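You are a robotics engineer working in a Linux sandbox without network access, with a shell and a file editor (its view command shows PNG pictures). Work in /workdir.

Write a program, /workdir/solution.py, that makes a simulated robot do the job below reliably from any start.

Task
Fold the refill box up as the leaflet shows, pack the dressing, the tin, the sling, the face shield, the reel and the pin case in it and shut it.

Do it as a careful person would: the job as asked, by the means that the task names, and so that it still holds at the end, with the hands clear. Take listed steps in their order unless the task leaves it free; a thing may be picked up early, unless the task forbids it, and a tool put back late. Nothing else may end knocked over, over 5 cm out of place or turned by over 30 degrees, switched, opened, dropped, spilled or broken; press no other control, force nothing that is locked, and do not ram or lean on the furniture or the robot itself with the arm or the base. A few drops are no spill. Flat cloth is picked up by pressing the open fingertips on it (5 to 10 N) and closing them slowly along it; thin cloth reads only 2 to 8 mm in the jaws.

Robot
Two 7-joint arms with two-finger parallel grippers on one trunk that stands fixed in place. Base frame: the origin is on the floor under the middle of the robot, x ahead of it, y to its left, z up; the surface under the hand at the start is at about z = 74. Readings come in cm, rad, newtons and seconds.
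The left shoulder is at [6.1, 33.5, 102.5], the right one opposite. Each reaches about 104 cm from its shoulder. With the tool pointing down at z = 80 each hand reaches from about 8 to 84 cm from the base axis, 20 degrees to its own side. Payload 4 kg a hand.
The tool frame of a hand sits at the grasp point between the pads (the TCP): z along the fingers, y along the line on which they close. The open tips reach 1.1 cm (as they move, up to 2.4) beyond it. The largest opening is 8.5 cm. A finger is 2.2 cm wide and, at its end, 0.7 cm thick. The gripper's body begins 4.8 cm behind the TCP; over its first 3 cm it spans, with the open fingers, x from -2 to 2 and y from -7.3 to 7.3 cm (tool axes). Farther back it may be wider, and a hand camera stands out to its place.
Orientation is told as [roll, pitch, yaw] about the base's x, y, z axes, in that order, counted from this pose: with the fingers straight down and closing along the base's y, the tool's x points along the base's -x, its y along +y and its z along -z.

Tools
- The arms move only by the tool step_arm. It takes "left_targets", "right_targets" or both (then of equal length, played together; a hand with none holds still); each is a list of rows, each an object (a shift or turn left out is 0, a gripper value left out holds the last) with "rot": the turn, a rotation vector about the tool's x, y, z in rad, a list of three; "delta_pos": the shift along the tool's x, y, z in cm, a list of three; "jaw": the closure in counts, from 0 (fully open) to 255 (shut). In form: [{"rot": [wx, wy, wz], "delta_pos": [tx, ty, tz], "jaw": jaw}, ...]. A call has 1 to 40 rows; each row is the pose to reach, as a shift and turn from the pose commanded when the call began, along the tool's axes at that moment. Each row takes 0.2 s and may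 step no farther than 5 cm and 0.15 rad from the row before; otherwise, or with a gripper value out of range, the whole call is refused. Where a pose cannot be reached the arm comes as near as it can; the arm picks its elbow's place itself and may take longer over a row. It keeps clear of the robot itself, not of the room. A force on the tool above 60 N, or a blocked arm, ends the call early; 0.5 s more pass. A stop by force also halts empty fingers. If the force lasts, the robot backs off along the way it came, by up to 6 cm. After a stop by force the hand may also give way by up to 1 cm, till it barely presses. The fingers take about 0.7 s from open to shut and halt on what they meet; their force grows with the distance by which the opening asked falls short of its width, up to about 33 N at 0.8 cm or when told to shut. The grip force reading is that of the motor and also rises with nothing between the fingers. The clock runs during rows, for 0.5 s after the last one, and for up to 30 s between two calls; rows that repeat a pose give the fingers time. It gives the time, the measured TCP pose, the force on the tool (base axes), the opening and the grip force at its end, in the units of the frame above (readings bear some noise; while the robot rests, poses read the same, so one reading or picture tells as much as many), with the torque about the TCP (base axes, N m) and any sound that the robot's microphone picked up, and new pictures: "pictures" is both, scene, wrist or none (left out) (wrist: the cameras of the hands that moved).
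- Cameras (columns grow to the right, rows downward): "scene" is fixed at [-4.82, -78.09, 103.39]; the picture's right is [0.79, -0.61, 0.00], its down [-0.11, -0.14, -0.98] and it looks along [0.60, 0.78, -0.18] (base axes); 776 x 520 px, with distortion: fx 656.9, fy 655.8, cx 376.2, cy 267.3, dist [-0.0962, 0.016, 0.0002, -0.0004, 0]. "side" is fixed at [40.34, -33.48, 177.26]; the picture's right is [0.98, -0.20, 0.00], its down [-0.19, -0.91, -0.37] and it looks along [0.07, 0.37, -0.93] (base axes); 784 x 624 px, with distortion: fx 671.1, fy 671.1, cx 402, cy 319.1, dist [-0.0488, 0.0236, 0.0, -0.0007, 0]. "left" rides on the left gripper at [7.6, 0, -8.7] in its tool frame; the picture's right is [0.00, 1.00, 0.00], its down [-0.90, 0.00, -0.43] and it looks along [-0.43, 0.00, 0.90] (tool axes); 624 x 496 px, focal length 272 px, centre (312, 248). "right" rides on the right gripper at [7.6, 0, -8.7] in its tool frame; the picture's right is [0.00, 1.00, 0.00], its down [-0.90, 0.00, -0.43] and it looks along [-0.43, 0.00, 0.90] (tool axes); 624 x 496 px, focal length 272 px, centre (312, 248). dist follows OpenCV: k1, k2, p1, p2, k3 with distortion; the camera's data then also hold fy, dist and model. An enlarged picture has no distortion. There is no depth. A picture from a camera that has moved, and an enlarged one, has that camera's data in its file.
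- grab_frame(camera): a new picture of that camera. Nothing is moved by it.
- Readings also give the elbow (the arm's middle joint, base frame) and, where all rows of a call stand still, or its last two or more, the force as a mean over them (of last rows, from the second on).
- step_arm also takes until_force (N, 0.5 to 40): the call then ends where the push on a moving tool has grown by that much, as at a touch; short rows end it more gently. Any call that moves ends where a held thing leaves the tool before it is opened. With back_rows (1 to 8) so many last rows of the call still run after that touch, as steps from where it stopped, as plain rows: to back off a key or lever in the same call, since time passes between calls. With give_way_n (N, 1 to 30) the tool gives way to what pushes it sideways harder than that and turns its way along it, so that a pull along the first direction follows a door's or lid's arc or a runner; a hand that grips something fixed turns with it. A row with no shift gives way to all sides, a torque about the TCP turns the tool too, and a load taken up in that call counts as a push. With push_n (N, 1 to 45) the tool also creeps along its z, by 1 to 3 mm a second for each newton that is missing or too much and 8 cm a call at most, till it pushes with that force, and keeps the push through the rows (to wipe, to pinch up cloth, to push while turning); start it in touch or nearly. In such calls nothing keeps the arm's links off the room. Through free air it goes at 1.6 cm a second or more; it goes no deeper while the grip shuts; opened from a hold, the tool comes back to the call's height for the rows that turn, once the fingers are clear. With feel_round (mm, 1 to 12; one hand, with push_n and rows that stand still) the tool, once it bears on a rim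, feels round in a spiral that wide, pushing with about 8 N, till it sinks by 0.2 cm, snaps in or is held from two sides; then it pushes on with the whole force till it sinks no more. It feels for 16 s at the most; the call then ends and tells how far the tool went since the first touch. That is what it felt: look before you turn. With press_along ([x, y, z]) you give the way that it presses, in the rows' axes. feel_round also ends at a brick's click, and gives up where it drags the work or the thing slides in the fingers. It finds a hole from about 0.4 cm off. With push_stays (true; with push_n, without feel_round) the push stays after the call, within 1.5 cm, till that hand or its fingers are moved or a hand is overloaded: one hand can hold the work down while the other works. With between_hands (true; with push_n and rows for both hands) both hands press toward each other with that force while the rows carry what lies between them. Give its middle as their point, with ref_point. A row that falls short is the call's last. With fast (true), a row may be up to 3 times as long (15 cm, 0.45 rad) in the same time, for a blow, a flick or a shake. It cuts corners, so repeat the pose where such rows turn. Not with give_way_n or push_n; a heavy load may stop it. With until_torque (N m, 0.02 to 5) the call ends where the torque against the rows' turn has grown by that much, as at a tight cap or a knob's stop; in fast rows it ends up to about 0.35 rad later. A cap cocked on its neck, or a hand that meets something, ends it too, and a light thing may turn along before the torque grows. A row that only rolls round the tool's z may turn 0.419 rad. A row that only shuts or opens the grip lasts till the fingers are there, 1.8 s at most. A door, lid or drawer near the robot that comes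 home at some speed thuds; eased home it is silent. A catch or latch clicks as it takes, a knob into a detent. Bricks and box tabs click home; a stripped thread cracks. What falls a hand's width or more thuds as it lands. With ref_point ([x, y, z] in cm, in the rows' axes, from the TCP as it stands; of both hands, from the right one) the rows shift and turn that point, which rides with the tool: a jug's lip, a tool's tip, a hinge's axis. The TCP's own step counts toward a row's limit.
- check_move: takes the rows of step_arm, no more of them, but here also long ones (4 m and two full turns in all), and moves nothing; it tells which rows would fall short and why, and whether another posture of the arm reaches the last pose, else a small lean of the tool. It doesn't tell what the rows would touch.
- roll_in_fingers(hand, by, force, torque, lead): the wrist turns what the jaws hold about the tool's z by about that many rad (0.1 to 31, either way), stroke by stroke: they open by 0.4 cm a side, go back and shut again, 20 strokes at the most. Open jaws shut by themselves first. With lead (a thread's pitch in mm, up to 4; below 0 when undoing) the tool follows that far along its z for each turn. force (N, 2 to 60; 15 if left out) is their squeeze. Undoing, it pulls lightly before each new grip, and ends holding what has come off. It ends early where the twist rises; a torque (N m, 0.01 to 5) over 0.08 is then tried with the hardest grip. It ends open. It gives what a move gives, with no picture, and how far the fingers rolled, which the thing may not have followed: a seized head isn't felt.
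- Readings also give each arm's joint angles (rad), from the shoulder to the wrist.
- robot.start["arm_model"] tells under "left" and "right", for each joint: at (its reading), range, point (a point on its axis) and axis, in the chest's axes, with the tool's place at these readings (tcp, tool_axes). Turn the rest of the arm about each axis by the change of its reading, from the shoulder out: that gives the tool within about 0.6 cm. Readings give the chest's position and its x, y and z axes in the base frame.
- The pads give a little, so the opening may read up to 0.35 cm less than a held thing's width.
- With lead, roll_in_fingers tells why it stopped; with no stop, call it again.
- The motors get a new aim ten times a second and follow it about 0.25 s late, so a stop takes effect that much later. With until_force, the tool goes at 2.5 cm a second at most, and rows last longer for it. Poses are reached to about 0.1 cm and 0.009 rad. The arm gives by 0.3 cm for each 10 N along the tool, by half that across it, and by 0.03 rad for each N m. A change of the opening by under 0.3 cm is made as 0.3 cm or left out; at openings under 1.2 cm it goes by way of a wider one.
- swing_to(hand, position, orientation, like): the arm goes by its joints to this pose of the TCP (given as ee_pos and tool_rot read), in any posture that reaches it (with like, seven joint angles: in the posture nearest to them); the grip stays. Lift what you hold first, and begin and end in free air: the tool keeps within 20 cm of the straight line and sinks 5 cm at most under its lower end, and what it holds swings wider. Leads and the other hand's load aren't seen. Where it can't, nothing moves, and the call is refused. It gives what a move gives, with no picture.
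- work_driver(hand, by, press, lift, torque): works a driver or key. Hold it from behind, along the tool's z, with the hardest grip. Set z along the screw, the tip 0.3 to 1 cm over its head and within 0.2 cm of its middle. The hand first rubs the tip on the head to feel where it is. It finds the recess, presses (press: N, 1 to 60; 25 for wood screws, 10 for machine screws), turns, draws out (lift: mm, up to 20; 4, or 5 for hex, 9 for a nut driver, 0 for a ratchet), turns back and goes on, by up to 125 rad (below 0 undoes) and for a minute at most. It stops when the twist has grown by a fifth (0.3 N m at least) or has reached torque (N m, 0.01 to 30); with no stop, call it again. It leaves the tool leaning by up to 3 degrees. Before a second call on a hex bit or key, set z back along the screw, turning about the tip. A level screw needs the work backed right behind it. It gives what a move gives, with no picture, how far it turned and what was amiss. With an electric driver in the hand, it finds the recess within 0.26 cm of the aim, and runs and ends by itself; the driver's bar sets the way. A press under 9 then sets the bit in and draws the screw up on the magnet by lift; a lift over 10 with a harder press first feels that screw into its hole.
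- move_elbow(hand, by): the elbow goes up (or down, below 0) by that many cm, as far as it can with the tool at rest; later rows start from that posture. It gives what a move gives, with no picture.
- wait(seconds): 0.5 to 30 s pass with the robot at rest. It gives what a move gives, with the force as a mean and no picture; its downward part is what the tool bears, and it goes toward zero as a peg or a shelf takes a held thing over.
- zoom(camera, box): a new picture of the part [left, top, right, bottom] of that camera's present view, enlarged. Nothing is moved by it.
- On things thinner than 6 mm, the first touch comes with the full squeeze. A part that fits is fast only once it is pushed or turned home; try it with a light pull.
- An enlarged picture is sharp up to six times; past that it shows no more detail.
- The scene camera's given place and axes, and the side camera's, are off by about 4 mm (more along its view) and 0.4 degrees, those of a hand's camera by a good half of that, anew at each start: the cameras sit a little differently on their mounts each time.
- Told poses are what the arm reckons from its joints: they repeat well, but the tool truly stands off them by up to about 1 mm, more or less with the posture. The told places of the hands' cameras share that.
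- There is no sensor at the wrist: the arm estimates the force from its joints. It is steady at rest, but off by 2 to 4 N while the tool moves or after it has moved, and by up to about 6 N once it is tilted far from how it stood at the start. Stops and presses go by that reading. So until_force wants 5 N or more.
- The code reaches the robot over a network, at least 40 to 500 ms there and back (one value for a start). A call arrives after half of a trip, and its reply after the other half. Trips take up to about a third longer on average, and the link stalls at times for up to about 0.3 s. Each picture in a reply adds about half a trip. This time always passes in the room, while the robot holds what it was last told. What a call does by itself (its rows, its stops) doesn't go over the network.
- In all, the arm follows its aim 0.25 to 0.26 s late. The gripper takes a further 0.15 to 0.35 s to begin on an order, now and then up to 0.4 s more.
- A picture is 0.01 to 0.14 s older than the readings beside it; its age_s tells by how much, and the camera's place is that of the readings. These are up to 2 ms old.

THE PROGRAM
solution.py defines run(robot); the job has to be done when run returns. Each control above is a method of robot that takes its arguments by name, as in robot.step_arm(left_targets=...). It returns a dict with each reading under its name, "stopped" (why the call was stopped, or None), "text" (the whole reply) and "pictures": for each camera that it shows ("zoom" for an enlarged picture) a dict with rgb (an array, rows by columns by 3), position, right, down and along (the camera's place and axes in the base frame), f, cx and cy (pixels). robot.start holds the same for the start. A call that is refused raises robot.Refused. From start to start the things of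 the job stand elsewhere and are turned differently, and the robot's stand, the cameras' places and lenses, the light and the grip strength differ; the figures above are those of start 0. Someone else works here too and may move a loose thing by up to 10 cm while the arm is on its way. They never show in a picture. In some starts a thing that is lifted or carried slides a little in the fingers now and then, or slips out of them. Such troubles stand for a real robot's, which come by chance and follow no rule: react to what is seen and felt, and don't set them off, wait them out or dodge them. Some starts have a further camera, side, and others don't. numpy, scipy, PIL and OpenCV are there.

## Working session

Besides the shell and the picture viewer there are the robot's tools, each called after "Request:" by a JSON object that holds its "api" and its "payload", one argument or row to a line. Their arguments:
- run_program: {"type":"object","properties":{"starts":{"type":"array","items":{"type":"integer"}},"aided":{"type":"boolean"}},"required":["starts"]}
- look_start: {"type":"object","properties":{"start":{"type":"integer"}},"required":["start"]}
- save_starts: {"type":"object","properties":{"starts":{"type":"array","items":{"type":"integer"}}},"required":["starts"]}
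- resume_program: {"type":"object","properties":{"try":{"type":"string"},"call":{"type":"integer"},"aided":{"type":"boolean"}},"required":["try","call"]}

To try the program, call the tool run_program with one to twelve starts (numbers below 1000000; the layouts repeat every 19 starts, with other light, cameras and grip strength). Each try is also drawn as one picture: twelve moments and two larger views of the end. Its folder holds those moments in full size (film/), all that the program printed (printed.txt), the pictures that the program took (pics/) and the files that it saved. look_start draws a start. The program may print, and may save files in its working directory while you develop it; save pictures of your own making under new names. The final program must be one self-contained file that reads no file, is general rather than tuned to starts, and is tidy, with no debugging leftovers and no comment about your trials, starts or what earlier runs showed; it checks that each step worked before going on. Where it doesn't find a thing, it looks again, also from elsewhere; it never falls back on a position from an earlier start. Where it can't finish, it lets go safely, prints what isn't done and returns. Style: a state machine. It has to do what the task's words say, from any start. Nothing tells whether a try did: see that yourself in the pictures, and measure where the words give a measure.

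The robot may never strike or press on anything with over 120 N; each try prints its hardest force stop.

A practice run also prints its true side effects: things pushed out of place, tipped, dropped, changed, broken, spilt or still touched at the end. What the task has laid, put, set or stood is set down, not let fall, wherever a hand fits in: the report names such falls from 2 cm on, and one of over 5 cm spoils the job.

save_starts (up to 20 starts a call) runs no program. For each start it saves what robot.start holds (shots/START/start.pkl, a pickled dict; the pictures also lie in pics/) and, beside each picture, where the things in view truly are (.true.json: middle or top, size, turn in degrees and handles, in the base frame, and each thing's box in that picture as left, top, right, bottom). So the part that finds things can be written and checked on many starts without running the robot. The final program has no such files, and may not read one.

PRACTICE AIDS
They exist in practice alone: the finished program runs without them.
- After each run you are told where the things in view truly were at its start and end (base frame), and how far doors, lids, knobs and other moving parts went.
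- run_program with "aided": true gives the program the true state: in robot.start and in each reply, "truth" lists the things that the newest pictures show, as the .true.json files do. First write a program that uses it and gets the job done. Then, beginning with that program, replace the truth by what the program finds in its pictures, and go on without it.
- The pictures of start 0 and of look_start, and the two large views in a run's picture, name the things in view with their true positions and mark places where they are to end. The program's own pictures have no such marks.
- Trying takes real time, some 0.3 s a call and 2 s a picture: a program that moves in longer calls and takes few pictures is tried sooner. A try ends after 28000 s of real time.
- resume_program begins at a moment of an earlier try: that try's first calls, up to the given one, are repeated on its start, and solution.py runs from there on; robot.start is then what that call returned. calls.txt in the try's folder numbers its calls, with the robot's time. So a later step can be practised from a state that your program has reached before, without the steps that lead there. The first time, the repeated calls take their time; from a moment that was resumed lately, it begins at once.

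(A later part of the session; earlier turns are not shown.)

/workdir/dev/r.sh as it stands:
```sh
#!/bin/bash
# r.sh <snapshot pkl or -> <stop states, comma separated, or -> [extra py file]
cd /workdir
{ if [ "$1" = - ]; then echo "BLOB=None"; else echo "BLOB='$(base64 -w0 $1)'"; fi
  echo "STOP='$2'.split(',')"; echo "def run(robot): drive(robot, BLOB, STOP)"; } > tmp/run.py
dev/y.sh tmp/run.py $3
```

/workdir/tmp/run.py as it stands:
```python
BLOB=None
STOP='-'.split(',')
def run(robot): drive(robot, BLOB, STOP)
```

```bash
cd /workdir; cat dev/src/b_hand.py dev/src/c_box.py; cat dev/y.sh; cat dev/g.sh
```

```text
# ---------------------------------------------------------------- moving the hands

class Trouble(Exception):
    """A step did not come out as it should."""


class Hand:
    """One arm with its gripper. Keeps the commanded pose, from which rows are counted."""

    def __init__(self, robot, readings, side):
        self.robot, self.readings, self.side = robot, readings, side
        self.arm = Kinematics(readings, side)
        self.other = None
        self.pose = self.measured(OPEN)
        self.walls = [(EY, 66)]     # planes to keep off: (normal, offset)
        self.bearing = None         # the pose and the force reading with which a lasting push began
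        self.heard = ''

    def measured(self, width=None):
        R = Rotation.from_euler('xyz', self.readings[self.side + '_tool_rot']).as_matrix() @ TOOL_DOWN
        return Pose(np.array(self.readings[self.side + '_ee_pos']), R, self.pose.width if width is None else width)

    @property
    def joints(self):
        return np.array(self.readings[self.side + '_joint angles'])

    @property
    def opening(self):
        return self.readings[self.side + '_grip_width']

    @property
    def force(self):
        return np.array(self.readings[self.side + '_wrist_force'])

    @property
    def grips(self):
        return self.readings[self.side + '_grasp_force'] > 8

    def alike(self, pose):
        return pose if pose.R[:, 1] @ self.pose.R[:, 1] > 0 else pose.flipped()

    def row(self, pose):
        return {'delta_pos': (self.pose.R.T @ (pose.p - self.pose.p)).tolist(),
                'rot': rotvec(self.pose.R.T @ pose.R).tolist(),
                'jaw': jaw_counts(pose.width)}

    def note(self, reply):
        self.readings.update(reply)
        self.heard += ' '.join(re.findall(r'heard: (.*)', reply['text']))
        if reply['stopped']:                    # a stop makes both hands stay where they are
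            self.other.pose = self.other.measured()

    def wait(self, seconds):
        self.note(self.robot.wait(seconds=seconds))

    def follow(self, poses, step=4.9, angle=0.148, carrying=False, **options):
        """Pass through the poses, each with its fingers the way round that lies nearest."""
        while True:
            path = [self.pose]
            for pose in poses:
                pose = pose if pose.R[:, 1] @ path[-1].R[:, 1] > 0 else pose.flipped()
                path += between(path[-1], pose, step, angle)
            part, poses = path[1:41], path[41:]
            reply = self.robot.step_arm(**{self.side + '_targets': [self.row(q) for q in part]}, **options)
            self.note(reply)
            self.pose, stopped = part[-1], reply['stopped']
            here = self.measured()
            slack = 1.5 + 0.15 * np.linalg.norm(self.force)
            astray = max(np.linalg.norm(here.p - self.pose.p), 15 * np.linalg.norm(rotvec(here.R.T @ self.pose.R))) > slack
            if stopped and 'left the tool' in stopped and not carrying:
                row = re.search(r'row (\d+)', stopped)
                self.pose, poses = here, part[int(row[1]) - 1 if row else -1:] + poses
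            elif stopped or 'push_n' in options:
                self.pose = here if astray or 'until_force' not in options else Pose(here.p, self.pose.R, here.width)
                if stopped and 'until_force' not in options:
                    raise Trouble(f'the {self.side} hand was stopped: {stopped}')
                return reply
            elif astray:
                self.pose = here
                raise Trouble(f'the {self.side} hand fell short')
            if not poses:
                return reply

    def shift(self, by, **options):
        return self.follow([self.pose.shifted(by)], **options)

    def feel(self, by, force=5, **options):
        """Shift until something is touched; tells whether it was."""
        return bool(self.shift(by, until_force=force, **options)['stopped'])

    def bear(self, force, along=-UP):
        """Press on what the fingers touch, and keep pressing."""
        self.bearing = self.pose, self.force
        way = self.arm.give(self.joints, along, self.pose.tips())[0]
        way = unit(0.38 * way + 0.62 * along * (way @ along))
        self.follow([self.pose] * 6, push_n=float(force * way @ along), push_stays=True,
                    press_along=(self.pose.R.T @ way).tolist())

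    def release(self, up=3):
        """End a lasting push without sliding: the arm's give is taken back before the fingers rise."""
        if self.bearing:
            (rest, unloaded), self.bearing = self.bearing, None
            here = self.measured()
            give = self.arm.give(self.joints, self.force - unloaded + 5 * UP, rest.tips())[0]
            self.pose, relaxed = Pose(here.p - give, rest.R, here.width), Pose(here.p, rest.R, here.width)
            with contextlib.suppress(Trouble):
                self.follow([relaxed, relaxed.shifted(up * UP)])
            self.pose = self.measured()

    def straighten(self):
        """Swing the arm to its usual posture, with the elbow out, if it is far from it. The tool ends where it is."""
        if self.joints[1] > 0.1 and self.joints[2] < 0.2:
            return
        orientation = Rotation.from_matrix(self.pose.R @ TOOL_DOWN).as_euler('xyz')
        for roll in (2.4, 0, -2.4):
            like = self.arm.solve(self.pose, np.r_[USUAL_POSTURE, roll])
            if like is not None and like[2] < 0:
                with contextlib.suppress(self.robot.Refused):
                    self.readings.update(self.robot.swing_to(hand=self.side, position=self.pose.p.tolist(),
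                                                             orientation=orientation.tolist(), like=like.tolist()))
                    self.pose = self.measured()
                    return

    def reaches(self, poses):
        """Whether the arm can take all these poses, one way round or the other."""
        return any(all(self.arm.solve(pose, self.joints) is not None for pose in choice)
                   for choice in (poses, [pose.flipped() for pose in poses]))

    def balls(self):
        return self.arm.balls(self.measured(), self.joints)

    def room(self, poses):
        """Least distance from the other arm, and from the walls, along the poses; None where they are out of reach."""
        other, q, from_arm, from_walls = self.other.balls(), self.joints, np.inf, np.inf
        for pose in poses:
            q = self.arm.solve(pose, q)
            if q is None:
                return None
            centres, radii = self.arm.balls(pose, q)
            from_arm = min(from_arm, gap((centres, radii), other))
            from_walls = min(from_walls, *((offset - centres @ normal - radii).min() for normal, offset in self.walls))
        return from_arm, from_walls

    def flight(self, goal, height, long_way, detour):
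        """Poses that rise to the height, cross over while turning and come down at the goal."""
        a, level = self.pose, max(TABLE + height, min(self.pose.p[2], goal.p[2]))
        start, end = (vec(q.p[0], q.p[1], max(q.p[2], level)) for q in (a, goal))
        axis = np.cross(a.R[:, 2], goal.R[:, 2])
        tilt = axis / max(np.linalg.norm(axis), 1e-9) * np.arccos(np.clip(a.R[:, 2] @ goal.R[:, 2], -1, 1))
        roll = rotvec((turn(tilt) @ a.R).T @ goal.R)[2]
        roll -= 2 * np.pi * np.sign(roll) * long_way
        length = np.linalg.norm(end - start) + 2 * np.linalg.norm(detour)
        count = int(max(length / 4.8, np.hypot(roll, np.linalg.norm(tilt)) / 0.145)) + 1
        crossing = [Pose(start + (end - start) * t + detour * np.sin(np.pi * t),
                         turn(tilt * t) @ a.R @ turn(UP * roll * t), goal.width)
                    for t in np.arange(1, count + 1) / count]
        return [Pose(start, a.R, a.width)] + crossing + [goal]

    def travel(self, work, height=12, either_way=True, **options):
        """Go through free air to the first of these poses, turned so that all of them can be reached."""
        if np.linalg.norm(self.measured().p - self.pose.p) > 0.25:
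            self.pose = self.measured()
        aside = EY if self.side == 'left' else -EY
        best = None
        for detour, level in ((0 * UP, height), (10 * aside, height), (20 * aside + 5 * UP, height), (15 * aside + 8 * UP, 10)):
            for poses in (work, [q.flipped() for q in work])[:1 + either_way]:
                for long_way in (False, True):
                    path = self.flight(poses[0], level, long_way, detour)
                    room = self.room(path[1:-1:2] + poses)
                    if room and room[0] > -0.5:
                        merit = 25 * min(room[0], 2.5) + 15 * min(room[1], 1) - len(path)
                        if best is None or merit > best[0]:
                            best = merit, room[0], path
            if best and (best[1] > 1.5 or detour[2]):
                break
        if best is None:
            raise Trouble(f'no free way for the {self.side} hand')
        return self.follow(best[2], **options)


def move_together(paths):
    """Move one or both hands through paths of equal length whose poses lie close enough for single rows."""
    robot = next(iter(paths)).robot
    for first in range(0, len(next(iter(paths.values()))), 40):
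        parts = {hand: [hand.alike(pose) for pose in path[first:first + 40]] for hand, path in paths.items()}
        reply = robot.step_arm(**{hand.side + '_targets': [hand.row(q) for q in part] for hand, part in parts.items()})
        for hand, part in parts.items():
            hand.note(reply)
            hand.pose = hand.measured() if reply['stopped'] else part[-1]
        if reply['stopped']:
            raise Trouble(f'the hands were stopped: {reply["stopped"]}')


def jaw_counts(width):
    return int(round(np.clip(255 * (1 - width / OPEN), 0, 255)))



# ---------------------------------------------------------------- the box and its contents
# Box frame: origin under the middle of the floor, y toward the lid; the near side is that of negative x.

CARD = 0.3
SIDE_HINGE, EAR_HINGE, WALL_HINGE, WALL = 10.66, 7.33, 7.66, 4.9
WING_HINGE, LID, FLAP = 10.2, 14.29, 4.1
FLAP_HINGE = WALL_HINGE + WALL + LID
ENDS = {'near': -1, 'far': 1, 'front': -1, 'back': 1}


def strip(inner, outer):
    """Outline of a panel across the middle of the blank, from (half width, y) at both its ends."""
    return [inner, outer, (-outer[0], outer[1]), (-inner[0], inner[1])]


def panel_table():
    """For each panel: the one it hangs on, the way out from its hinge, and its flat outline, which begins on the hinge."""
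    panels = {'floor': (None, EY, strip((10.66, -7.66), (10.66, 7.66))),
              'front wall': ('floor', -EY, strip((10.8, -7.66), (10.8, -12.56))),
              'wall top': ('front wall', -EY, strip((10.4, -12.56), (10.4, -13.22))),
              'inner wall': ('wall top', -EY, strip((10.4, -13.22), (10.15, -18.05))),
              'back wall': ('floor', EY, strip((10.8, 7.66), (10.8, 12.56))),
              'lid': ('back wall', EY, strip((10.2, 12.56), (10.2, 26.85))),
              'flap': ('lid', EY, strip((9.5, 26.85), (8.5, 30.95)))}
    side = [(10.66, -7.33), (15.65, -7.33), (15.65, 7.33), (10.66, 7.33)]
    ear = [(10.9, 7.33), (15.45, 7.33), (15.45, 11.2), (14.5, 13.1), (10.9, 13.1)]
    wing = [(10.2, 13.3), (11.5, 13.9), (12.5, 15), (13.5, 16.7), (14.3, 18.2), (14.3, 24.5), (10.2, 26.2)]
    for name in ('near', 'far'):
        sx = ENDS[name]
        panels[f'{name} side'] = ('floor', sx * EX, vec(sx, 1) * side)
        panels[f'{name} wing'] = ('lid', sx * EX, vec(sx, 1) * wing)
        for end in ('front', 'back'):
            panels[f'{name} {end} ear'] = (f'{name} side', ENDS[end] * EY, vec(sx, ENDS[end]) * ear)
    return {name: (parent, out, np.array([(x, y, z) for z in (0, CARD) for x, y in outline]))
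            for name, (parent, out, outline) in panels.items()}


PANELS = panel_table()


def folded(angles):
    """Corners of all panels in the box frame, with the hinges at these angles."""
    motions, corners = {None: (np.eye(3), np.zeros(3))}, []
    for name, (parent, out, outline) in PANELS.items():
        R, t = motions[parent]
        if angles.get(name):
            hinge, bend = outline[0] + UP * CARD / 2, turn(np.cross(out, UP) * np.radians(angles[name]))
            R, t = R @ bend, t + R @ (hinge - bend @ hinge)
        motions[name] = R, t
        corners.append(outline @ R.T + t)
    return corners


def on_lid(wall, lid, radius, outward=0):
    """The point on the lid's middle line at a distance from its hinge, with the back wall and the lid at these angles."""
    hinge = vec(0, WALL_HINGE + WALL * cos(wall), CARD / 2 + WALL * sin(wall))
    return hinge + radius * vec(0, cos(wall + lid), sin(wall + lid)) + outward * vec(0, sin(wall + lid), -cos(wall + lid))


def rim(corners):
    """Points along the edges of a polygon."""
    return np.linspace(corners, np.roll(corners, 1, 0), 5).reshape(-1, 3)


def footprint(angles):
    return np.vstack([rim(corners[:len(corners) // 2]) for corners in folded(angles)])


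# The hue is in degrees, the place in the box frame.
Thing = collections.namedtuple('Thing', 'size hue place round', defaults=(None, None, False))
THINGS = {'dressing': Thing(vec(6.6, 4.4, 1.8), 186, vec(-6.0, -2.5, 0)),
          'tin': Thing(vec(5.8, 4.0, 1.8), 1, vec(1.2, -2.8, 0)),
          'sling': Thing(vec(5.6, 3.8, 2.0), 43, vec(6.1, 3.4, 0)),
          'face shield': Thing(vec(5.0, 4.6, 1.9), 22, vec(-0.3, 3.3, 0)),
          'reel': Thing(vec(4.2, 4.2, 1.7), None, vec(7.2, -2.6, 0), True),
          'pin case': Thing(vec(5.0, 3.4, 1.7), 222, vec(-6.5, 3.6, 0))}
INSIDE = Thing(vec(20.2, 13.8, WALL))


def block(size):
    """Corners of a block that lies on the tray or on the box's floor, around the origin of its frame."""
    return np.array(list(itertools.product((-0.5, 0.5), (-0.5, 0.5), (0, 1)))) * size + CARD * UP


def outside(points, frame, thing):
    """How far the points lie outside a thing's outline, seen from above; below 0 inside it."""
    radius = thing.size[0] / 2 * thing.round
    over = np.abs(frame.to_local(points)[..., :2]) - thing.size[:2] / 2 + radius
    return np.linalg.norm(np.maximum(over, 0), axis=-1) + np.minimum(over.max(-1), 0) - radius


def fingers_beside(width):
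    """Points on the backs of two fingertips that hold a thing of this width, in its frame."""
    return np.array([(x, s * (width / 2 + 0.8), 0) for x in np.linspace(-1.1, 1.1, 5) for s in (-1, 1)])
#!/bin/bash
cd /workdir; dev/mk.sh dev/src/[a-e]_*.py dev/model.py dev/dbg2.py "$@"
#!/bin/bash
# short log of all starts of a run: troubles, weak or wrong looks, key states
cd /workdir; n=${1:-$(ls runs | tail -1 | cut -c1-3)}
for d in runs/${n}_*; do echo "== $d"; python3 - $d <<'P'
import sys,re,numpy as np
n=0
for l in open(sys.argv[1]+'/log.txt'):
    l=re.sub(r'\s+',' ',l).replace('[ ','[').replace(' ]',']').replace('e=[0. 0. 0.] ','')
    m=re.match(r'\[(\d+)\]',l); n=int(m[1]) if m else n
    if 'LOOK' in l:
        e=re.search(r'err \[(.*?)\] (\S+) (\d+)',l)
        if e:
            v=np.abs(np.array(e[1].split(),float)); bad=v[:2].max()>.45 or v[2]>1.6 or float(e[2])<.88
            bad|=any(abs(float(a)-float(b))>12 for a,b in re.findall(r'=(-?\d+)\((-?\d+)\)',l) if b not in('-0',))
            if bad: print(l[:150])
    elif 'STATE' in l:
        if re.search('STATE (raise_front|roll|press|bring|tip_lid|tuck|check_lid|end|recover)',l): print(re.sub(r' (LBE|RBE|LFE|RFE)=(8[5-9]|9[0-3])| (LLW|RLW)=9[2-6]','',l)[:130])
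    elif 'THINGS' in l:
        bad=[f'{a}={b}' for a,b in re.findall(r'(\w+) ?=\[(.*?)\]',l) if np.abs(np.array(b.split(),float)*[1,1,.06]).max()>.6]
        if bad: print(f'[{n}] THINGS',*bad)
    elif re.search('TROUBLE|EXC|Error|File',l) or (l.startswith(' (') and 'held thing' not in l and 'click' not in l): print(f'[{n}]',l[:170])
P
done; date
```

```bash
cd /workdir; dev/r.sh - -; python3 -c "import ast;ast.parse(open('solution.py').read())"; wc solution.py; cat dev/dbg2.py
```

```text
 1695 10506 88071 solution.py


# ---- development only
import pickle, base64, traceback
np.set_printoptions(precision=2, suppress=True, linewidth=200)
_log = open('log.txt', 'w')
_print = print
def log(*a): _print(*a, file=_log, flush=True)
TRUE_NAME = lambda n: n.replace('near', 'left').replace('far', 'right').replace('flap', 'lid flap').replace('wing', 'lid wing')
def lowest(h):
    p = h.measured(h.opening); return p.tips()[2] - 1.1 * abs(p.R[2, 0]) - p.width / 2 * abs(p.R[2, 1]) - TABLE
class Spy:
    def __init__(s, robot, n=0):
        s.r = robot; s.start = robot.start; s.Refused = robot.Refused; s.n = n; s.truth = robot.start.get('truth'); s.last = dict(robot.start); s.known = {}; s.note(); s.cams = {}
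        if 'arm_model' not in s.start: s.start = {**s.start, **MODEL}
    def note(s):
        for x in s.truth or []: s.known[x['name'].replace('refill box ', '')] = dict(x, n=s.n)
    def __getattr__(s, name):
        def f(**kw):
            r = getattr(s.r, name)(**kw); s.n += 1; s.last.update(r); s.reply = r
            if r.get('truth'): s.truth = r['truth']; s.note()
            ex = [l for l in r['text'].split('\n') if not l.startswith(('time', 'left_', 'right_', 'chest', 'left joints', 'right joints')) and 'times; it has' not in l and 'force on the tool changed' not in l and l.strip() and name not in ('zoom', 'grab_frame')]
            if ex: log('      (%d %s)' % (s.n, name), ' / '.join(ex)[:200])
            return r
        return f
    def angles(s):
        if 'refill box' not in s.known: return ''
        ab = lambda k: ''.join(w[0] for w in k.split()).upper(); b = s.known['refill box']
        t = ' '.join(f"{ab(k)}={v['now']:.0f}" for k, v in sorted(s.known.items()) if 'now' in v and abs(v['now']) > .5 and v['n'] >= b['n'])
        return t + f" box={b['centre'][0]},{b['centre'][1]},{b['yaw']:.0f}" + (f",z{b['centre'][2]},t{b['tilt']}" if b['tilt'] else '')
    def show(s, tag, *hands):
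        log(f"[{s.n}] {tag} t={s.last['time']:.0f}", *(f"|{h.side[0]} e={h.measured().p - h.pose.p} F={h.force} w={h.opening:.2f} g={h.readings[h.side + '_grasp_force']:.0f} z={lowest(h):.2f}" for h in hands), s.angles())
    def snap(s, P, half=65, cam='scene'):
        if cam not in s.cams: s.cams[cam] = (s.r.start.get('pictures') or {}).get(cam) or s.grab_frame(camera=cam)['pictures'][cam]
        c = s.cams[cam]; d = P - np.array(c['position']); z = d @ c['along']; u = c['f'] * (d @ c['right']) / z + c['cx']; v = c['f'] * (d @ c['down']) / z + c['cy']
        H, Wd = c['rgb'].shape[:2]; hv = half * H / Wd; u = np.clip(u, half, Wd - half); v = np.clip(v, hv, H - hv)
        s.zoom(camera=cam, box=[int(u - half), int(v - hv), int(u + half), int(v + hv)])
VERBOSE = True; SNAP = None
_follow = Hand.follow
def follow(self, poses, *a, **k):
    try: return _follow(self, poses, *a, **k)
    finally:
        if SNAP and VERBOSE and SNAP[0](self): self.robot.snap(Debug.job.box.to_base(SNAP[1]), SNAP[2])
        if VERBOSE: self.robot.show('  ' + '/'.join(f.name for f in traceback.extract_stack()[-3:-1]), self)
Hand.follow = follow
_agree = agreement
def agreement(*a):
    r = _agree(*a); Debug.agreed = r
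    if r[0] < .88 or r[1] < 200: log('     weak fit %.2f %d' % r, vec(a[1].x, a[1].y, a[1].yaw))
    return r
def plain(x):
    if isinstance(x, Hand): return ('#hand', x.side)
    if isinstance(x, (Frame, Pose, Table)): return ('#' + type(x).__name__, plain(x.__dict__))
    if isinstance(x, dict): return {k: plain(v) for k, v in x.items()}
    if isinstance(x, (list, tuple)): return type(x)(plain(v) for v in x)
    return x
def unplain(x, job):
    if isinstance(x, tuple) and x and isinstance(x[0], str) and x[0].startswith('#'):
        if x[0] == '#hand': return getattr(job, x[1])
        o = object.__new__(globals()[x[0][1:]]); o.__dict__.update(unplain(x[1], job)); return o
    if isinstance(x, dict): return {k: unplain(v, job) for k, v in x.items()}
    if isinstance(x, (list, tuple)): return type(x)(unplain(v, job) for v in x)
    return x
class Debug(Job):
    def picture(self, hand):
        v = super().picture(hand); S = self.robot; p = dict(S.reply['pictures'][hand.side]); p['rgb'] = cv2.imencode('.png', p['rgb'])[1]
        pickle.dump(dict(picture=p, side=hand.side, casts=self.casts[hand.side][:-1], error=np.median(self.camera_errors[hand.side] or [np.zeros(4)], axis=0), balls=(lambda c, r: (np.vstack([c, hand.pose.tips()]), np.r_[r, 3.2]) if self.carried else (c, r))(*hand.other.balls()), pose=plain(hand.measured()), opening=hand.opening,
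                         box=self.box and (self.box.x, self.box.y, self.box.yaw), angles=dict(self.angles), known=S.known, by=[f.name for f in traceback.extract_stack()[-4:-1]]), open('v%03d.pkl' % S.n, 'wb'))
        return v
    def locate(self, views, free=(), guesses=()):
        super().locate(views, free, guesses); S = self.robot; t = S.known.get('refill box'); b = self.box
        log(f'[{S.n}] LOOK', vec(b.x, b.y, b.yaw), 'err', vec(b.x - t['centre'][0], b.y - t['centre'][1], b.yaw - t['yaw']) if t else '', '%.2f %d' % self.agreed,
            *(f"{n}={self.angles[n]:.0f}({S.known.get(TRUE_NAME(n), {}).get('now', np.nan):.0f})" for n in free))
    def save(self, state):
        skip = ('robot', 'left', 'right', 'readings', 'arm', 'other', 'kin')
        d = {k: plain({a: b for a, b in o.__dict__.items() if a not in skip}) for k, o in (('job', self), ('left', self.left), ('right', self.right))}
        pickle.dump(dict(d, state=state, n=self.robot.n, known=self.robot.known), open('s%03d.pkl' % self.robot.n, 'wb'))
        self.robot.show('STATE ' + state)
    def load(self, blob):
        d = pickle.loads(base64.b64decode(blob))
        for k, o in (('job', self), ('left', self.left), ('right', self.right)): o.__dict__.update(unplain(d[k], self))
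        self.mishaps = collections.Counter(self.mishaps); self.picks = collections.Counter(self.picks); self.spot = self.spot or (self.table and self.box); self.robot.n = d['n']; self.robot.known = {**d['known'], **self.robot.known}
        return d['state']

def drive(robot, blob=None, stop=(), state=None, prepare=None):
    j = Debug(Spy(robot)); first = j.load(blob) if blob else 'survey'; state = state or first
    Debug.job = j
    if prepare: prepare(j)
    try:
        while state:
            j.save(state)
            if state in stop: break
            state = j.step(state) if hasattr(j, 'step') else getattr(j, state)()
        else: j.save('end')
    except Exception:
        log(traceback.format_exc(limit=-3)); j.robot.show('EXC', j.left, j.right)
    return j
_travel = Hand.travel
def travel(self, work, *a, **k):
    try: return _travel(self, work, *a, **k)
    except Trouble as e:
        if 'no free way' in str(e):
            pickle.dump(dict(readings={k: v for k, v in self.readings.items() if k not in ('pictures', 'truth')}, side=self.side, work=plain(list(work)), pose=plain(self.pose), other=plain(self.other.pose), walls=self.walls, a=a, k=k), open('noway%03d.pkl' % self.robot.n, 'wb'))
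        raise
Hand.travel = travel
def print(*a): _print(*a); log('TROUBLE', *a)
_spot = Job.spot_things
def spot(self, view):
    seen = _spot(self, view); K = self.robot.known
    log(f'[{self.robot.n}] THINGS', *(f"{n[:4]}={vec(f.x - K[n]['centre'][0], f.y - K[n]['centre'][1], wrap(f.yaw - K[n]['yaw'], 180) * (n != 'reel')).round(1)}" if n in K else f'{n[:4]}@{vec(f.x, f.y, f.yaw).round(1)}' for n, f in seen.items()))
    return seen
Job.spot_things = spot
```

Request:
{"api": "run_program", "payload": {
  "starts": [5,6,8,1,10,12],
  "aided": true
}}

```text
start 5: the program ran to its end; ended at 645 s after 361 calls; force stops 0; side effects: none; picture: runs/072_start5/film.png
truly, at the start (base frame, cm): refill box middle [46.8, 22.5, 74.1], turned -16.0 degrees; dressing middle [50.6, -3.7, 75.3], turned -14.0 degrees; refill box inside top [46.8, 22.7, 74.3], turned -16.0 degrees; tin middle [41.5, -1.1, 75.3], turned -21.0 degrees; sling middle [48.3, -12.0, 75.4], turned -11.0 degrees; face shield middle [45.9, -20.2, 75.3], turned -19.0 degrees; reel middle [39.2, -9.4, 75.2], turned -18.0 degrees; pin case middle [36.9, -17.7, 75.2], turned -15.0 degrees; refill box right side middle [59.4, 19.0, 74.1], turned to 0.0 degrees (shut 90.0, open 0.0); refill box front wall middle [44.0, 12.8, 74.1], turned to -0.0 degrees (shut 90.0, open 0.0); refill box right front ear middle [56.6, 9.1, 74.1], turned to -0.0 degrees (shut 90.0, open 0.0); refill box wall top middle [43.3, 10.1, 74.1], turned to -0.0 degrees (shut 90.0, open 0.0); refill tray middle [43.7, -10.7, 74.6], turned -16.0 degrees; refill box back wall middle [49.5, 32.3, 74.1], turned to -0.0 degrees (shut 90.0, open 0.0); refill box inner wall middle [42.5, 7.4, 74.1], turned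 to -0.0 degrees (shut 90.0, open 0.0); refill box right back ear middle [62.1, 28.7, 74.1], turned to 0.0 degrees (shut 90.0, open 0.0)
truly, at the end (base frame, cm): refill box middle [48.2, 17.3, 74.1], turned -1.0 degrees; dressing middle [42.4, 15.0, 75.2], turned -1.0 degrees; refill box inside top [48.2, 17.5, 74.3], turned -1.0 degrees; tin middle [49.6, 14.5, 75.2], turned 0.0 degrees; sling middle [54.8, 20.7, 75.3], turned -1.0 degrees; face shield middle [47.7, 20.5, 75.2], turned -1.0 degrees; reel middle [55.5, 14.7, 75.1], turned -18.0 degrees; pin case middle [41.8, 20.8, 75.1], turned 0.0 degrees; refill tray middle [43.7, -10.7, 74.6], turned -16.0 degrees; refill box wall top middle [48.2, 9.9, 79.1], turned to 87.2 degrees (shut 90.0, open 0.0); refill box front wall middle [48.2, 9.6, 76.6], turned to 89.4 degrees (shut 90.0, open 0.0); refill box back wall middle [48.3, 25.1, 76.6], turned to 87.5 degrees (shut 90.0, open 0.0); refill box left front ear middle [40.4, 10.0, 76.6], turned to 89.6 degrees (shut 90.0, open 0.0); refill box left back ear middle [40.4, 24.7, 76.6], turned to 89.5 degrees (shut 90.0, open 0.0); refill box inner wall middle [48.2, 10.3, 76.7], turned to 92.0 degrees (shut 90.0, open 0.0); refill box lid flap middle [48.2, 10.8, 76.8], turned to 86.5 degrees (shut 90.0, open 0.0)
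truly, parts that move: refill box right side turns from 90 (shut) to 0 (open) degrees: 0 at the start, 0 to 92 on the way, 89.3 at the end; refill box front wall turns from 90 (shut) to 0 (open) degrees: -0 at the start, -0 to 90.6 on the way, 89.4 at the end; refill box right front ear turns from 90 (shut) to 0 (open) degrees: -0 at the start, -0 to 172 on the way, 89.6 at the end; refill box wall top turns from 90 (shut) to 0 (open) degrees: -0 at the start, -0 to 89.8 on the way, 87.2 at the end; refill box back wall turns from 90 (shut) to 0 (open) degrees: -0 at the start, -0.1 to 90.5 on the way, 87.5 at the end; refill box inner wall turns from 90 (shut) to 0 (open) degrees: -0 at the start, -0 to 154.3 on the way, 92 at the end; refill box right back ear turns from 90 (shut) to 0 (open) degrees: 0 at the start, 0 to 172 on the way, 89.5 at the end; refill box left front ear turns from 90 (shut) to 0 (open) degrees: -0 at the start, -0 to 172 on the way, 89.6 at the end

start 6: the program ran to its end; ended at 527 s after 303 calls; force stops 0; side effects: none; picture: runs/072_start6/film.png
truly, at the start (base frame, cm): refill box middle [59.9, 40.0, 74.1], turned 1.0 degrees; dressing middle [43.3, -9.2, 75.3], turned 142.0 degrees; refill box inside top [59.9, 40.2, 74.3], turned 1.0 degrees; tin middle [50.4, -15.2, 75.3], turned 135.0 degrees; sling middle [48.8, -2.6, 75.4], turned 145.0 degrees; face shield middle [54.3, 4.0, 75.3], turned 137.0 degrees; reel middle [56.0, -8.7, 75.2], turned 138.0 degrees; pin case middle [61.5, -2.1, 75.2], turned 141.0 degrees; refill tray middle [52.4, -5.6, 74.6], turned 140.0 degrees; refill box left front ear middle [47.1, 29.5, 74.1], turned to -0.0 degrees (shut 90.0, open 0.0); refill box inner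 wall middle [60.3, 24.4, 74.1], turned to -0.0 degrees (shut 90.0, open 0.0); refill box wall top middle [60.2, 27.1, 74.1], turned to -0.0 degrees (shut 90.0, open 0.0); refill box front wall middle [60.2, 29.9, 74.1], turned to -0.0 degrees (shut 90.0, open 0.0); refill box left side middle [46.8, 39.8, 74.1], turned to 0.0 degrees (shut 90.0, open 0.0)
truly, at the end (base frame, cm): refill box middle [57.3, 21.6, 74.2], turned 4.0 degrees; dressing middle [43.3, -9.2, 75.3], turned 142.0 degrees; refill box inside top [57.3, 21.8, 74.3], turned 4.0 degrees; tin middle [50.4, -15.2, 75.3], turned 135.0 degrees; sling middle [48.8, -2.6, 75.4], turned 145.0 degrees; face shield middle [54.3, 4.0, 75.3], turned 137.0 degrees; reel middle [56.0, -8.7, 75.2], turned 138.0 degrees; pin case middle [61.5, -2.1, 75.2], turned 141.0 degrees; refill box left lid wing middle [44.0, 40.8, 74.2], turned to 0.2 degrees (shut 90.0, open 0.0); refill tray middle [52.4, -5.6, 74.6], turned 140.0 degrees; refill box lid flap middle [55.5, 50.4, 74.2], turned to 0.0 degrees (shut 90.0, open 0.0); refill box lid middle [56.1, 41.3, 74.1], turned to 0.0 degrees (shut 90.0, open 0.0); refill box left front ear middle [50.1, 13.8, 76.6], turned to 89.6 degrees (shut 90.0, open 0.0); refill box left back ear middle [49.0, 28.5, 76.6], turned to 87.8 degrees (shut 90.0, open 0.0); refill box wall top middle [57.8, 14.3, 79.0], turned to 94.0 degrees (shut 90.0, open 0.0); refill box back wall middle [56.7, 31.7, 74.2], turned to -0.0 degrees (shut 90.0, open 0.0)
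truly, parts that move: refill box left front ear turns from 90 (shut) to 0 (open) degrees: -0 at the start, -0 to 172 on the way, 89.6 at the end; refill box inner wall turns from 90 (shut) to 0 (open) degrees: -0 at the start, -0 to 109.2 on the way, 85.2 at the end; refill box wall top turns from 90 (shut) to 0 (open) degrees: -0 at the start, -0 to 155.4 on the way, 94 at the end; refill box front wall turns from 90 (shut) to 0 (open) degrees: -0 at the start, -0 to 90.5 on the way, 89.4 at the end; refill box left side turns from 90 (shut) to 0 (open) degrees: 0 at the start, 0 to 92 on the way, 89.6 at the end; refill box right front ear turns from 90 (shut) to 0 (open) degrees: -0 at the start, -0 to 172 on the way, 89.6 at the end; refill box right side turns from 90 (shut) to 0 (open) degrees: 0 at the start, 0 to 92 on the way, 89.6 at the end; refill box right lid wing turns from 90 (shut) to 0 (open) degrees: 0 at the start, 0 to 5.3 on the way, 0.4 at the end
crease_wings: the fingertip slips off the edge of the panel
crease_wings: the fingertip slips off the edge of the panel
crease_wings: no free way for the right hand
crease_wings: no free way for the right hand
crease_wings: no free way for the right hand
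crease_wings: no free way for the right hand
crease_wings: no free way for the right hand
crease_wings: no free way for the right hand
Not done: folding the box up, packing the dressing, packing the tin, packing the sling, packing the face shield, packing the reel, packing the pin case, shutting the box

start 8: the program ran to its end; ended at 708 s after 378 calls; force stops 0; side effects: none; picture: runs/072_start8/film.png
truly, at the start (base frame, cm): refill box middle [65.3, 18.0, 74.1], turned -20.0 degrees; dressing middle [74.8, -18.3, 75.3], turned -61.0 degrees; refill box inside top [65.3, 18.2, 74.3], turned -20.0 degrees; tin middle [70.5, -9.9, 75.3], turned -68.0 degrees; sling middle [67.1, -22.2, 75.4], turned -58.0 degrees; face shield middle [59.5, -26.1, 75.3], turned -66.0 degrees; reel middle [62.9, -13.8, 75.2], turned -65.0 degrees; pin case middle [55.2, -17.7, 75.2], turned -62.0 degrees; refill box left side middle [53.0, 22.5, 74.1], turned to 0.0 degrees (shut 90.0, open 0.0); refill box left front ear middle [49.4, 12.9, 74.1], turned to -0.0 degrees (shut 90.0, open 0.0); refill box front wall middle [61.8, 8.5, 74.1], turned to -0.0 degrees (shut 90.0, open 0.0); refill box left back ear middle [56.5, 32.0, 74.1], turned to 0.0 degrees (shut 90.0, open 0.0); refill box wall top middle [60.8, 5.9, 74.1], turned to -0.0 degrees (shut 90.0, open 0.0); refill box inner wall middle [59.9, 3.3, 74.1], turned to -0.0 degrees (shut 90.0, open 0.0); refill box back wall middle [68.8, 27.5, 74.1], turned to -0.0 degrees (shut 90.0, open 0.0); refill box left lid wing middle [60.9, 41.0, 74.1], turned to 0.0 degrees (shut 90.0, open 0.0)
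truly, at the end (base frame, cm): refill box middle [56.9, 12.1, 74.1], turned 2.0 degrees; dressing middle [51.1, 9.5, 75.2], turned 3.0 degrees; refill box inside top [56.9, 12.3, 74.3], turned 2.0 degrees; tin middle [58.2, 9.3, 75.2], turned 2.0 degrees; sling middle [62.8, 15.7, 75.3], turned 1.0 degrees; face shield middle [56.4, 15.3, 75.2], turned 1.0 degrees; reel middle [64.3, 9.7, 75.1], turned -65.0 degrees; pin case middle [50.3, 15.6, 75.1], turned 1.0 degrees; refill box left front ear middle [49.3, 4.6, 76.6], turned to 89.6 degrees (shut 90.0, open 0.0); refill box left back ear middle [48.7, 19.2, 76.6], turned to 89.6 degrees (shut 90.0, open 0.0); refill box wall top middle [57.1, 4.8, 79.1], turned to 86.6 degrees (shut 90.0, open 0.0); refill box back wall middle [56.6, 19.9, 76.6], turned to 87.5 degrees (shut 90.0, open 0.0); refill box front wall middle [57.1, 4.5, 76.6], turned to 89.5 degrees (shut 90.0, open 0.0); refill box inner wall middle [57.1, 5.1, 76.7], turned to 93.4 degrees (shut 90.0, open 0.0); refill box lid flap middle [57.1, 5.6, 76.7], turned to 84.9 degrees (shut 90.0, open 0.0); refill tray middle [65.0, -18.0, 74.6], turned -63.0 degrees
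truly, parts that move: refill box left side turns from 90 (shut) to 0 (open) degrees: 0 at the start, 0 to 92 on the way, 89 at the end; refill box left front ear turns from 90 (shut) to 0 (open) degrees: -0 at the start, -0 to 172 on the way, 89.6 at the end; refill box front wall turns from 90 (shut) to 0 (open) degrees: -0 at the start, -0 to 90.7 on the way, 89.5 at the end; refill box left back ear turns from 90 (shut) to 0 (open) degrees: 0 at the start, 0 to 172 on the way, 89.6 at the end; refill box wall top turns from 90 (shut) to 0 (open) degrees: -0 at the start, -0 to 89.4 on the way, 86.6 at the end; refill box inner wall turns from 90 (shut) to 0 (open) degrees: -0 at the start, -0 to 154.4 on the way, 93.4 at the end; refill box back wall turns from 90 (shut) to 0 (open) degrees: -0 at the start, -0.1 to 90.5 on the way, 87.5 at the end; refill box left lid wing turns from 90 (shut) to 0 (open) degrees: 0 at the start, 0 to 170.8 on the way, 92.5 at the end

start 1: the program ran to its end; ended at 782 s after 370 calls; force stops 0; side effects: none; picture: runs/072_start1/film.png
truly, at the start (base frame, cm): refill box middle [38.1, 17.8, 74.1], turned -86.0 degrees; dressing middle [53.8, -25.0, 75.3], turned -60.0 degrees; refill box inside top [38.3, 17.8, 74.3], turned -86.0 degrees; tin middle [49.4, -16.8, 75.3], turned -67.0 degrees; sling middle [46.2, -29.1, 75.4], turned -57.0 degrees; face shield middle [38.7, -33.2, 75.3], turned -65.0 degrees; reel middle [41.8, -20.8, 75.2], turned -64.0 degrees; pin case middle [34.2, -24.9, 75.2], turned -61.0 degrees; refill box right lid wing middle [58.9, 7.0, 74.1], turned to 0.0 degrees (shut 90.0, open 0.0); refill box right back ear middle [49.0, 5.4, 74.1], turned to 0.0 degrees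 (shut 90.0, open 0.0); refill box lid middle [57.8, 19.1, 74.1], turned to 0.0 degrees (shut 90.0, open 0.0); refill box back wall middle [48.2, 18.5, 74.1], turned to -0.0 degrees (shut 90.0, open 0.0); refill box right side middle [38.9, 4.7, 74.1], turned to 0.0 degrees (shut 90.0, open 0.0); refill box lid flap middle [67.0, 19.6, 74.1], turned to 0.0 degrees (shut 90.0, open 0.0); refill tray middle [44.0, -25.0, 74.6], turned -62.0 degrees; refill box left lid wing middle [57.4, 31.1, 74.1], turned to 0.0 degrees (shut 90.0, open 0.0)
truly, at the end (base frame, cm): refill box middle [47.6, 12.0, 74.1], turned 0.0 degrees; dressing middle [41.8, 9.6, 75.2], turned 0.0 degrees; refill box inside top [47.6, 12.2, 74.3], turned 0.0 degrees; tin middle [49.0, 9.1, 75.2], turned 0.0 degrees; sling middle [53.8, 15.5, 75.3], turned -1.0 degrees; face shield middle [47.3, 15.1, 75.2], turned 0.0 degrees; reel middle [54.9, 9.5, 75.1], turned -65.0 degrees; pin case middle [41.4, 15.6, 75.1], turned 0.0 degrees; refill tray middle [44.0, -25.0, 74.6], turned -62.0 degrees; refill box wall top middle [47.6, 4.6, 79.1], turned to 86.8 degrees (shut 90.0, open 0.0); refill box front wall middle [47.6, 4.3, 76.6], turned to 89.4 degrees (shut 90.0, open 0.0); refill box back wall middle [47.6, 19.8, 76.6], turned to 87.5 degrees (shut 90.0, open 0.0); refill box left front ear middle [39.9, 4.6, 76.6], turned to 89.6 degrees (shut 90.0, open 0.0); refill box inner wall middle [47.6, 5.0, 76.7], turned to 92.4 degrees (shut 90.0, open 0.0); refill box left back ear middle [39.7, 19.3, 76.6], turned to 89.6 degrees (shut 90.0, open 0.0); refill box lid flap middle [47.6, 5.5, 76.7], turned to 86.0 degrees (shut 90.0, open 0.0)
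truly, parts that move: refill box right lid wing turns from 90 (shut) to 0 (open) degrees: 0 at the start, 0 to 172 on the way, 94.6 at the end; refill box right back ear turns from 90 (shut) to 0 (open) degrees: 0 at the start, 0 to 172 on the way, 89.6 at the end; refill box lid turns from 90 (shut) to 0 (open) degrees: 0 at the start, -0.1 to 93.6 on the way, 93.6 at the end; refill box back wall turns from 90 (shut) to 0 (open) degrees: -0 at the start, -0.1 to 90.5 on the way, 87.5 at the end; refill box right side turns from 90 (shut) to 0 (open) degrees: 0 at the start, 0 to 92 on the way, 89.4 at the end; refill box lid flap turns from 90 (shut) to 0 (open) degrees: 0 at the start, 0 to 102 on the way, 86 at the end; refill box left lid wing turns from 90 (shut) to 0 (open) degrees: 0 at the start, -0.3 to 172 on the way, 94.2 at the end; refill box left back ear turns from 90 (shut) to 0 (open) degrees: 0 at the start, 0 to 172 on the way, 89.6 at the end

start 10: the program ran to its end; ended at 725 s after 354 calls; force stops 0; side effects: none; picture: runs/072_start10/film.png
truly, at the start (base frame, cm): refill box middle [51.7, 18.5, 74.1], turned -1.0 degrees; dressing middle [55.0, -10.3, 75.3], turned 68.0 degrees; refill box inside top [51.7, 18.7, 74.3], turned -1.0 degrees; tin middle [51.2, -18.8, 75.3], turned 61.0 degrees; sling middle [62.9, -13.7, 75.4], turned 71.0 degrees; face shield middle [70.8, -17.2, 75.3], turned 63.0 degrees; reel middle [59.1, -22.3, 75.2], turned 64.0 degrees; pin case middle [66.9, -25.8, 75.2], turned 67.0 degrees; refill box left front ear middle [38.5, 8.4, 74.1], turned to -0.0 degrees (shut 90.0, open 0.0); refill tray middle [61.0, -18.0, 74.6], turned 66.0 degrees; refill box front wall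 middle [51.6, 8.4, 74.1], turned to -0.0 degrees (shut 90.0, open 0.0); refill box left side middle [38.6, 18.7, 74.1], turned to 0.0 degrees (shut 90.0, open 0.0); refill box wall top middle [51.6, 5.6, 74.1], turned to -0.0 degrees (shut 90.0, open 0.0); refill box inner wall middle [51.5, 2.9, 74.1], turned to -0.0 degrees (shut 90.0, open 0.0); refill box left back ear middle [38.8, 28.7, 74.1], turned to 0.0 degrees (shut 90.0, open 0.0); refill box back wall middle [51.9, 28.6, 74.1], turned to -0.0 degrees (shut 90.0, open 0.0)
truly, at the end (base frame, cm): refill box middle [49.1, 11.7, 74.1], turned -1.0 degrees; dressing middle [43.1, 9.4, 75.2], turned -1.0 degrees; refill box inside top [49.1, 11.9, 74.3], turned -1.0 degrees; tin middle [50.4, 8.8, 75.2], turned 1.0 degrees; sling middle [55.2, 15.0, 75.3], turned -1.0 degrees; face shield middle [48.9, 14.8, 75.2], turned -1.0 degrees; reel middle [56.4, 9.2, 75.1], turned 63.0 degrees; pin case middle [42.7, 15.4, 75.1], turned -1.0 degrees; refill box wall top middle [49.0, 4.4, 79.1], turned to 86.9 degrees (shut 90.0, open 0.0); refill box left back ear middle [41.3, 19.2, 76.6], turned to 89.5 degrees (shut 90.0, open 0.0); refill box left front ear middle [41.3, 4.5, 76.6], turned to 89.6 degrees (shut 90.0, open 0.0); refill box front wall middle [49.0, 4.0, 76.6], turned to 89.4 degrees (shut 90.0, open 0.0); refill box back wall middle [49.2, 19.5, 76.6], turned to 87.5 degrees (shut 90.0, open 0.0); refill box inner wall middle [49.1, 4.7, 76.7], turned to 92.3 degrees (shut 90.0, open 0.0); refill box lid flap middle [49.1, 5.2, 76.9], turned to 86.7 degrees (shut 90.0, open 0.0); refill tray middle [61.0, -18.0, 74.6], turned 66.0 degrees
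truly, parts that move: refill box left front ear turns from 90 (shut) to 0 (open) degrees: -0 at the start, -0 to 172 on the way, 89.6 at the end; refill box front wall turns from 90 (shut) to 0 (open) degrees: -0 at the start, -0 to 90.6 on the way, 89.4 at the end; refill box left side turns from 90 (shut) to 0 (open) degrees: 0 at the start, 0 to 92 on the way, 89 at the end; refill box wall top turns from 90 (shut) to 0 (open) degrees: -0 at the start, -0 to 89.6 on the way, 86.9 at the end; refill box inner wall turns from 90 (shut) to 0 (open) degrees: -0 at the start, -0 to 154.4 on the way, 92.3 at the end; refill box left back ear turns from 90 (shut) to 0 (open) degrees: 0 at the start, 0 to 172 on the way, 89.5 at the end; refill box back wall turns from 90 (shut) to 0 (open) degrees: -0 at the start, -0.1 to 90.5 on the way, 87.5 at the end; refill box right side turns from 90 (shut) to 0 (open) degrees: 0 at the start, 0 to 92 on the way, 89.3 at the end

start 12: the program ran to its end; ended at 666 s after 372 calls; force stops 0; side effects: none; picture: runs/072_start12/film.png
truly, at the start (base frame, cm): refill box middle [55.8, 21.2, 74.1], turned 19.0 degrees; dressing middle [65.6, -25.7, 75.3], turned -107.0 degrees; refill box inside top [55.7, 21.4, 74.3], turned 19.0 degrees; tin middle [68.7, -16.8, 75.3], turned -114.0 degrees; sling middle [57.4, -22.9, 75.4], turned -104.0 degrees; face shield middle [49.3, -20.0, 75.3], turned -112.0 degrees; reel middle [60.5, -14.0, 75.2], turned -111.0 degrees; pin case middle [52.4, -11.1, 75.2], turned -108.0 degrees; refill tray middle [59.0, -18.4, 74.6], turned -109.0 degrees; refill box left side middle [43.4, 17.0, 74.1], turned to 0.0 degrees (shut 90.0, open 0.0); refill box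 back wall middle [52.5, 30.8, 74.1], turned to -0.0 degrees (shut 90.0, open 0.0); refill box front wall middle [59.0, 11.6, 74.1], turned to -0.0 degrees (shut 90.0, open 0.0); refill box left back ear middle [40.1, 26.5, 74.1], turned to 0.0 degrees (shut 90.0, open 0.0); refill box left front ear middle [46.7, 7.3, 74.1], turned to -0.0 degrees (shut 90.0, open 0.0); refill box wall top middle [59.9, 9.0, 74.1], turned to -0.0 degrees (shut 90.0, open 0.0); refill box inner wall middle [60.8, 6.4, 74.1], turned to -0.0 degrees (shut 90.0, open 0.0)
truly, at the end (base frame, cm): refill box middle [49.7, 12.4, 74.1], turned 1.0 degrees; dressing middle [43.6, 9.8, 75.2], turned -178.0 degrees; refill box inside top [49.7, 12.6, 74.3], turned 1.0 degrees; tin middle [50.8, 9.6, 75.2], turned -178.0 degrees; sling middle [55.6, 15.9, 75.3], turned -179.0 degrees; face shield middle [49.3, 15.6, 75.2], turned -179.0 degrees; reel middle [56.8, 10.0, 75.1], turned -111.0 degrees; pin case middle [43.1, 15.9, 75.1], turned -178.0 degrees; refill box wall top middle [49.9, 5.0, 79.1], turned to 87.5 degrees (shut 90.0, open 0.0); refill box left front ear middle [42.1, 4.9, 76.6], turned to 89.6 degrees (shut 90.0, open 0.0); refill tray middle [59.0, -18.4, 74.6], turned -109.0 degrees; refill box left back ear middle [41.7, 19.6, 76.6], turned to 89.6 degrees (shut 90.0, open 0.0); refill box back wall middle [49.6, 20.1, 76.6], turned to 87.5 degrees (shut 90.0, open 0.0); refill box front wall middle [49.9, 4.7, 76.6], turned to 89.4 degrees (shut 90.0, open 0.0); refill box inner wall middle [49.9, 5.4, 76.7], turned to 91.7 degrees (shut 90.0, open 0.0); refill box lid flap middle [49.8, 5.9, 76.7], turned to 85.9 degrees (shut 90.0, open 0.0)
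truly, parts that move: refill box left side turns from 90 (shut) to 0 (open) degrees: 0 at the start, 0 to 92 on the way, 89.1 at the end; refill box back wall turns from 90 (shut) to 0 (open) degrees: -0 at the start, -0.1 to 90.5 on the way, 87.5 at the end; refill box front wall turns from 90 (shut) to 0 (open) degrees: -0 at the start, -0 to 90.6 on the way, 89.4 at the end; refill box left back ear turns from 90 (shut) to 0 (open) degrees: 0 at the start, 0 to 172 on the way, 89.6 at the end; refill box left front ear turns from 90 (shut) to 0 (open) degrees: -0 at the start, -0 to 172 on the way, 89.6 at the end; refill box wall top turns from 90 (shut) to 0 (open) degrees: -0 at the start, -0 to 90.1 on the way, 87.5 at the end; refill box inner wall turns from 90 (shut) to 0 (open) degrees: -0 at the start, -0 to 154.5 on the way, 91.7 at the end; refill box right side turns from 90 (shut) to 0 (open) degrees: 0 at the start, 0 to 92 on the way, 89.4 at the end
pick: the right hand does not get down
```

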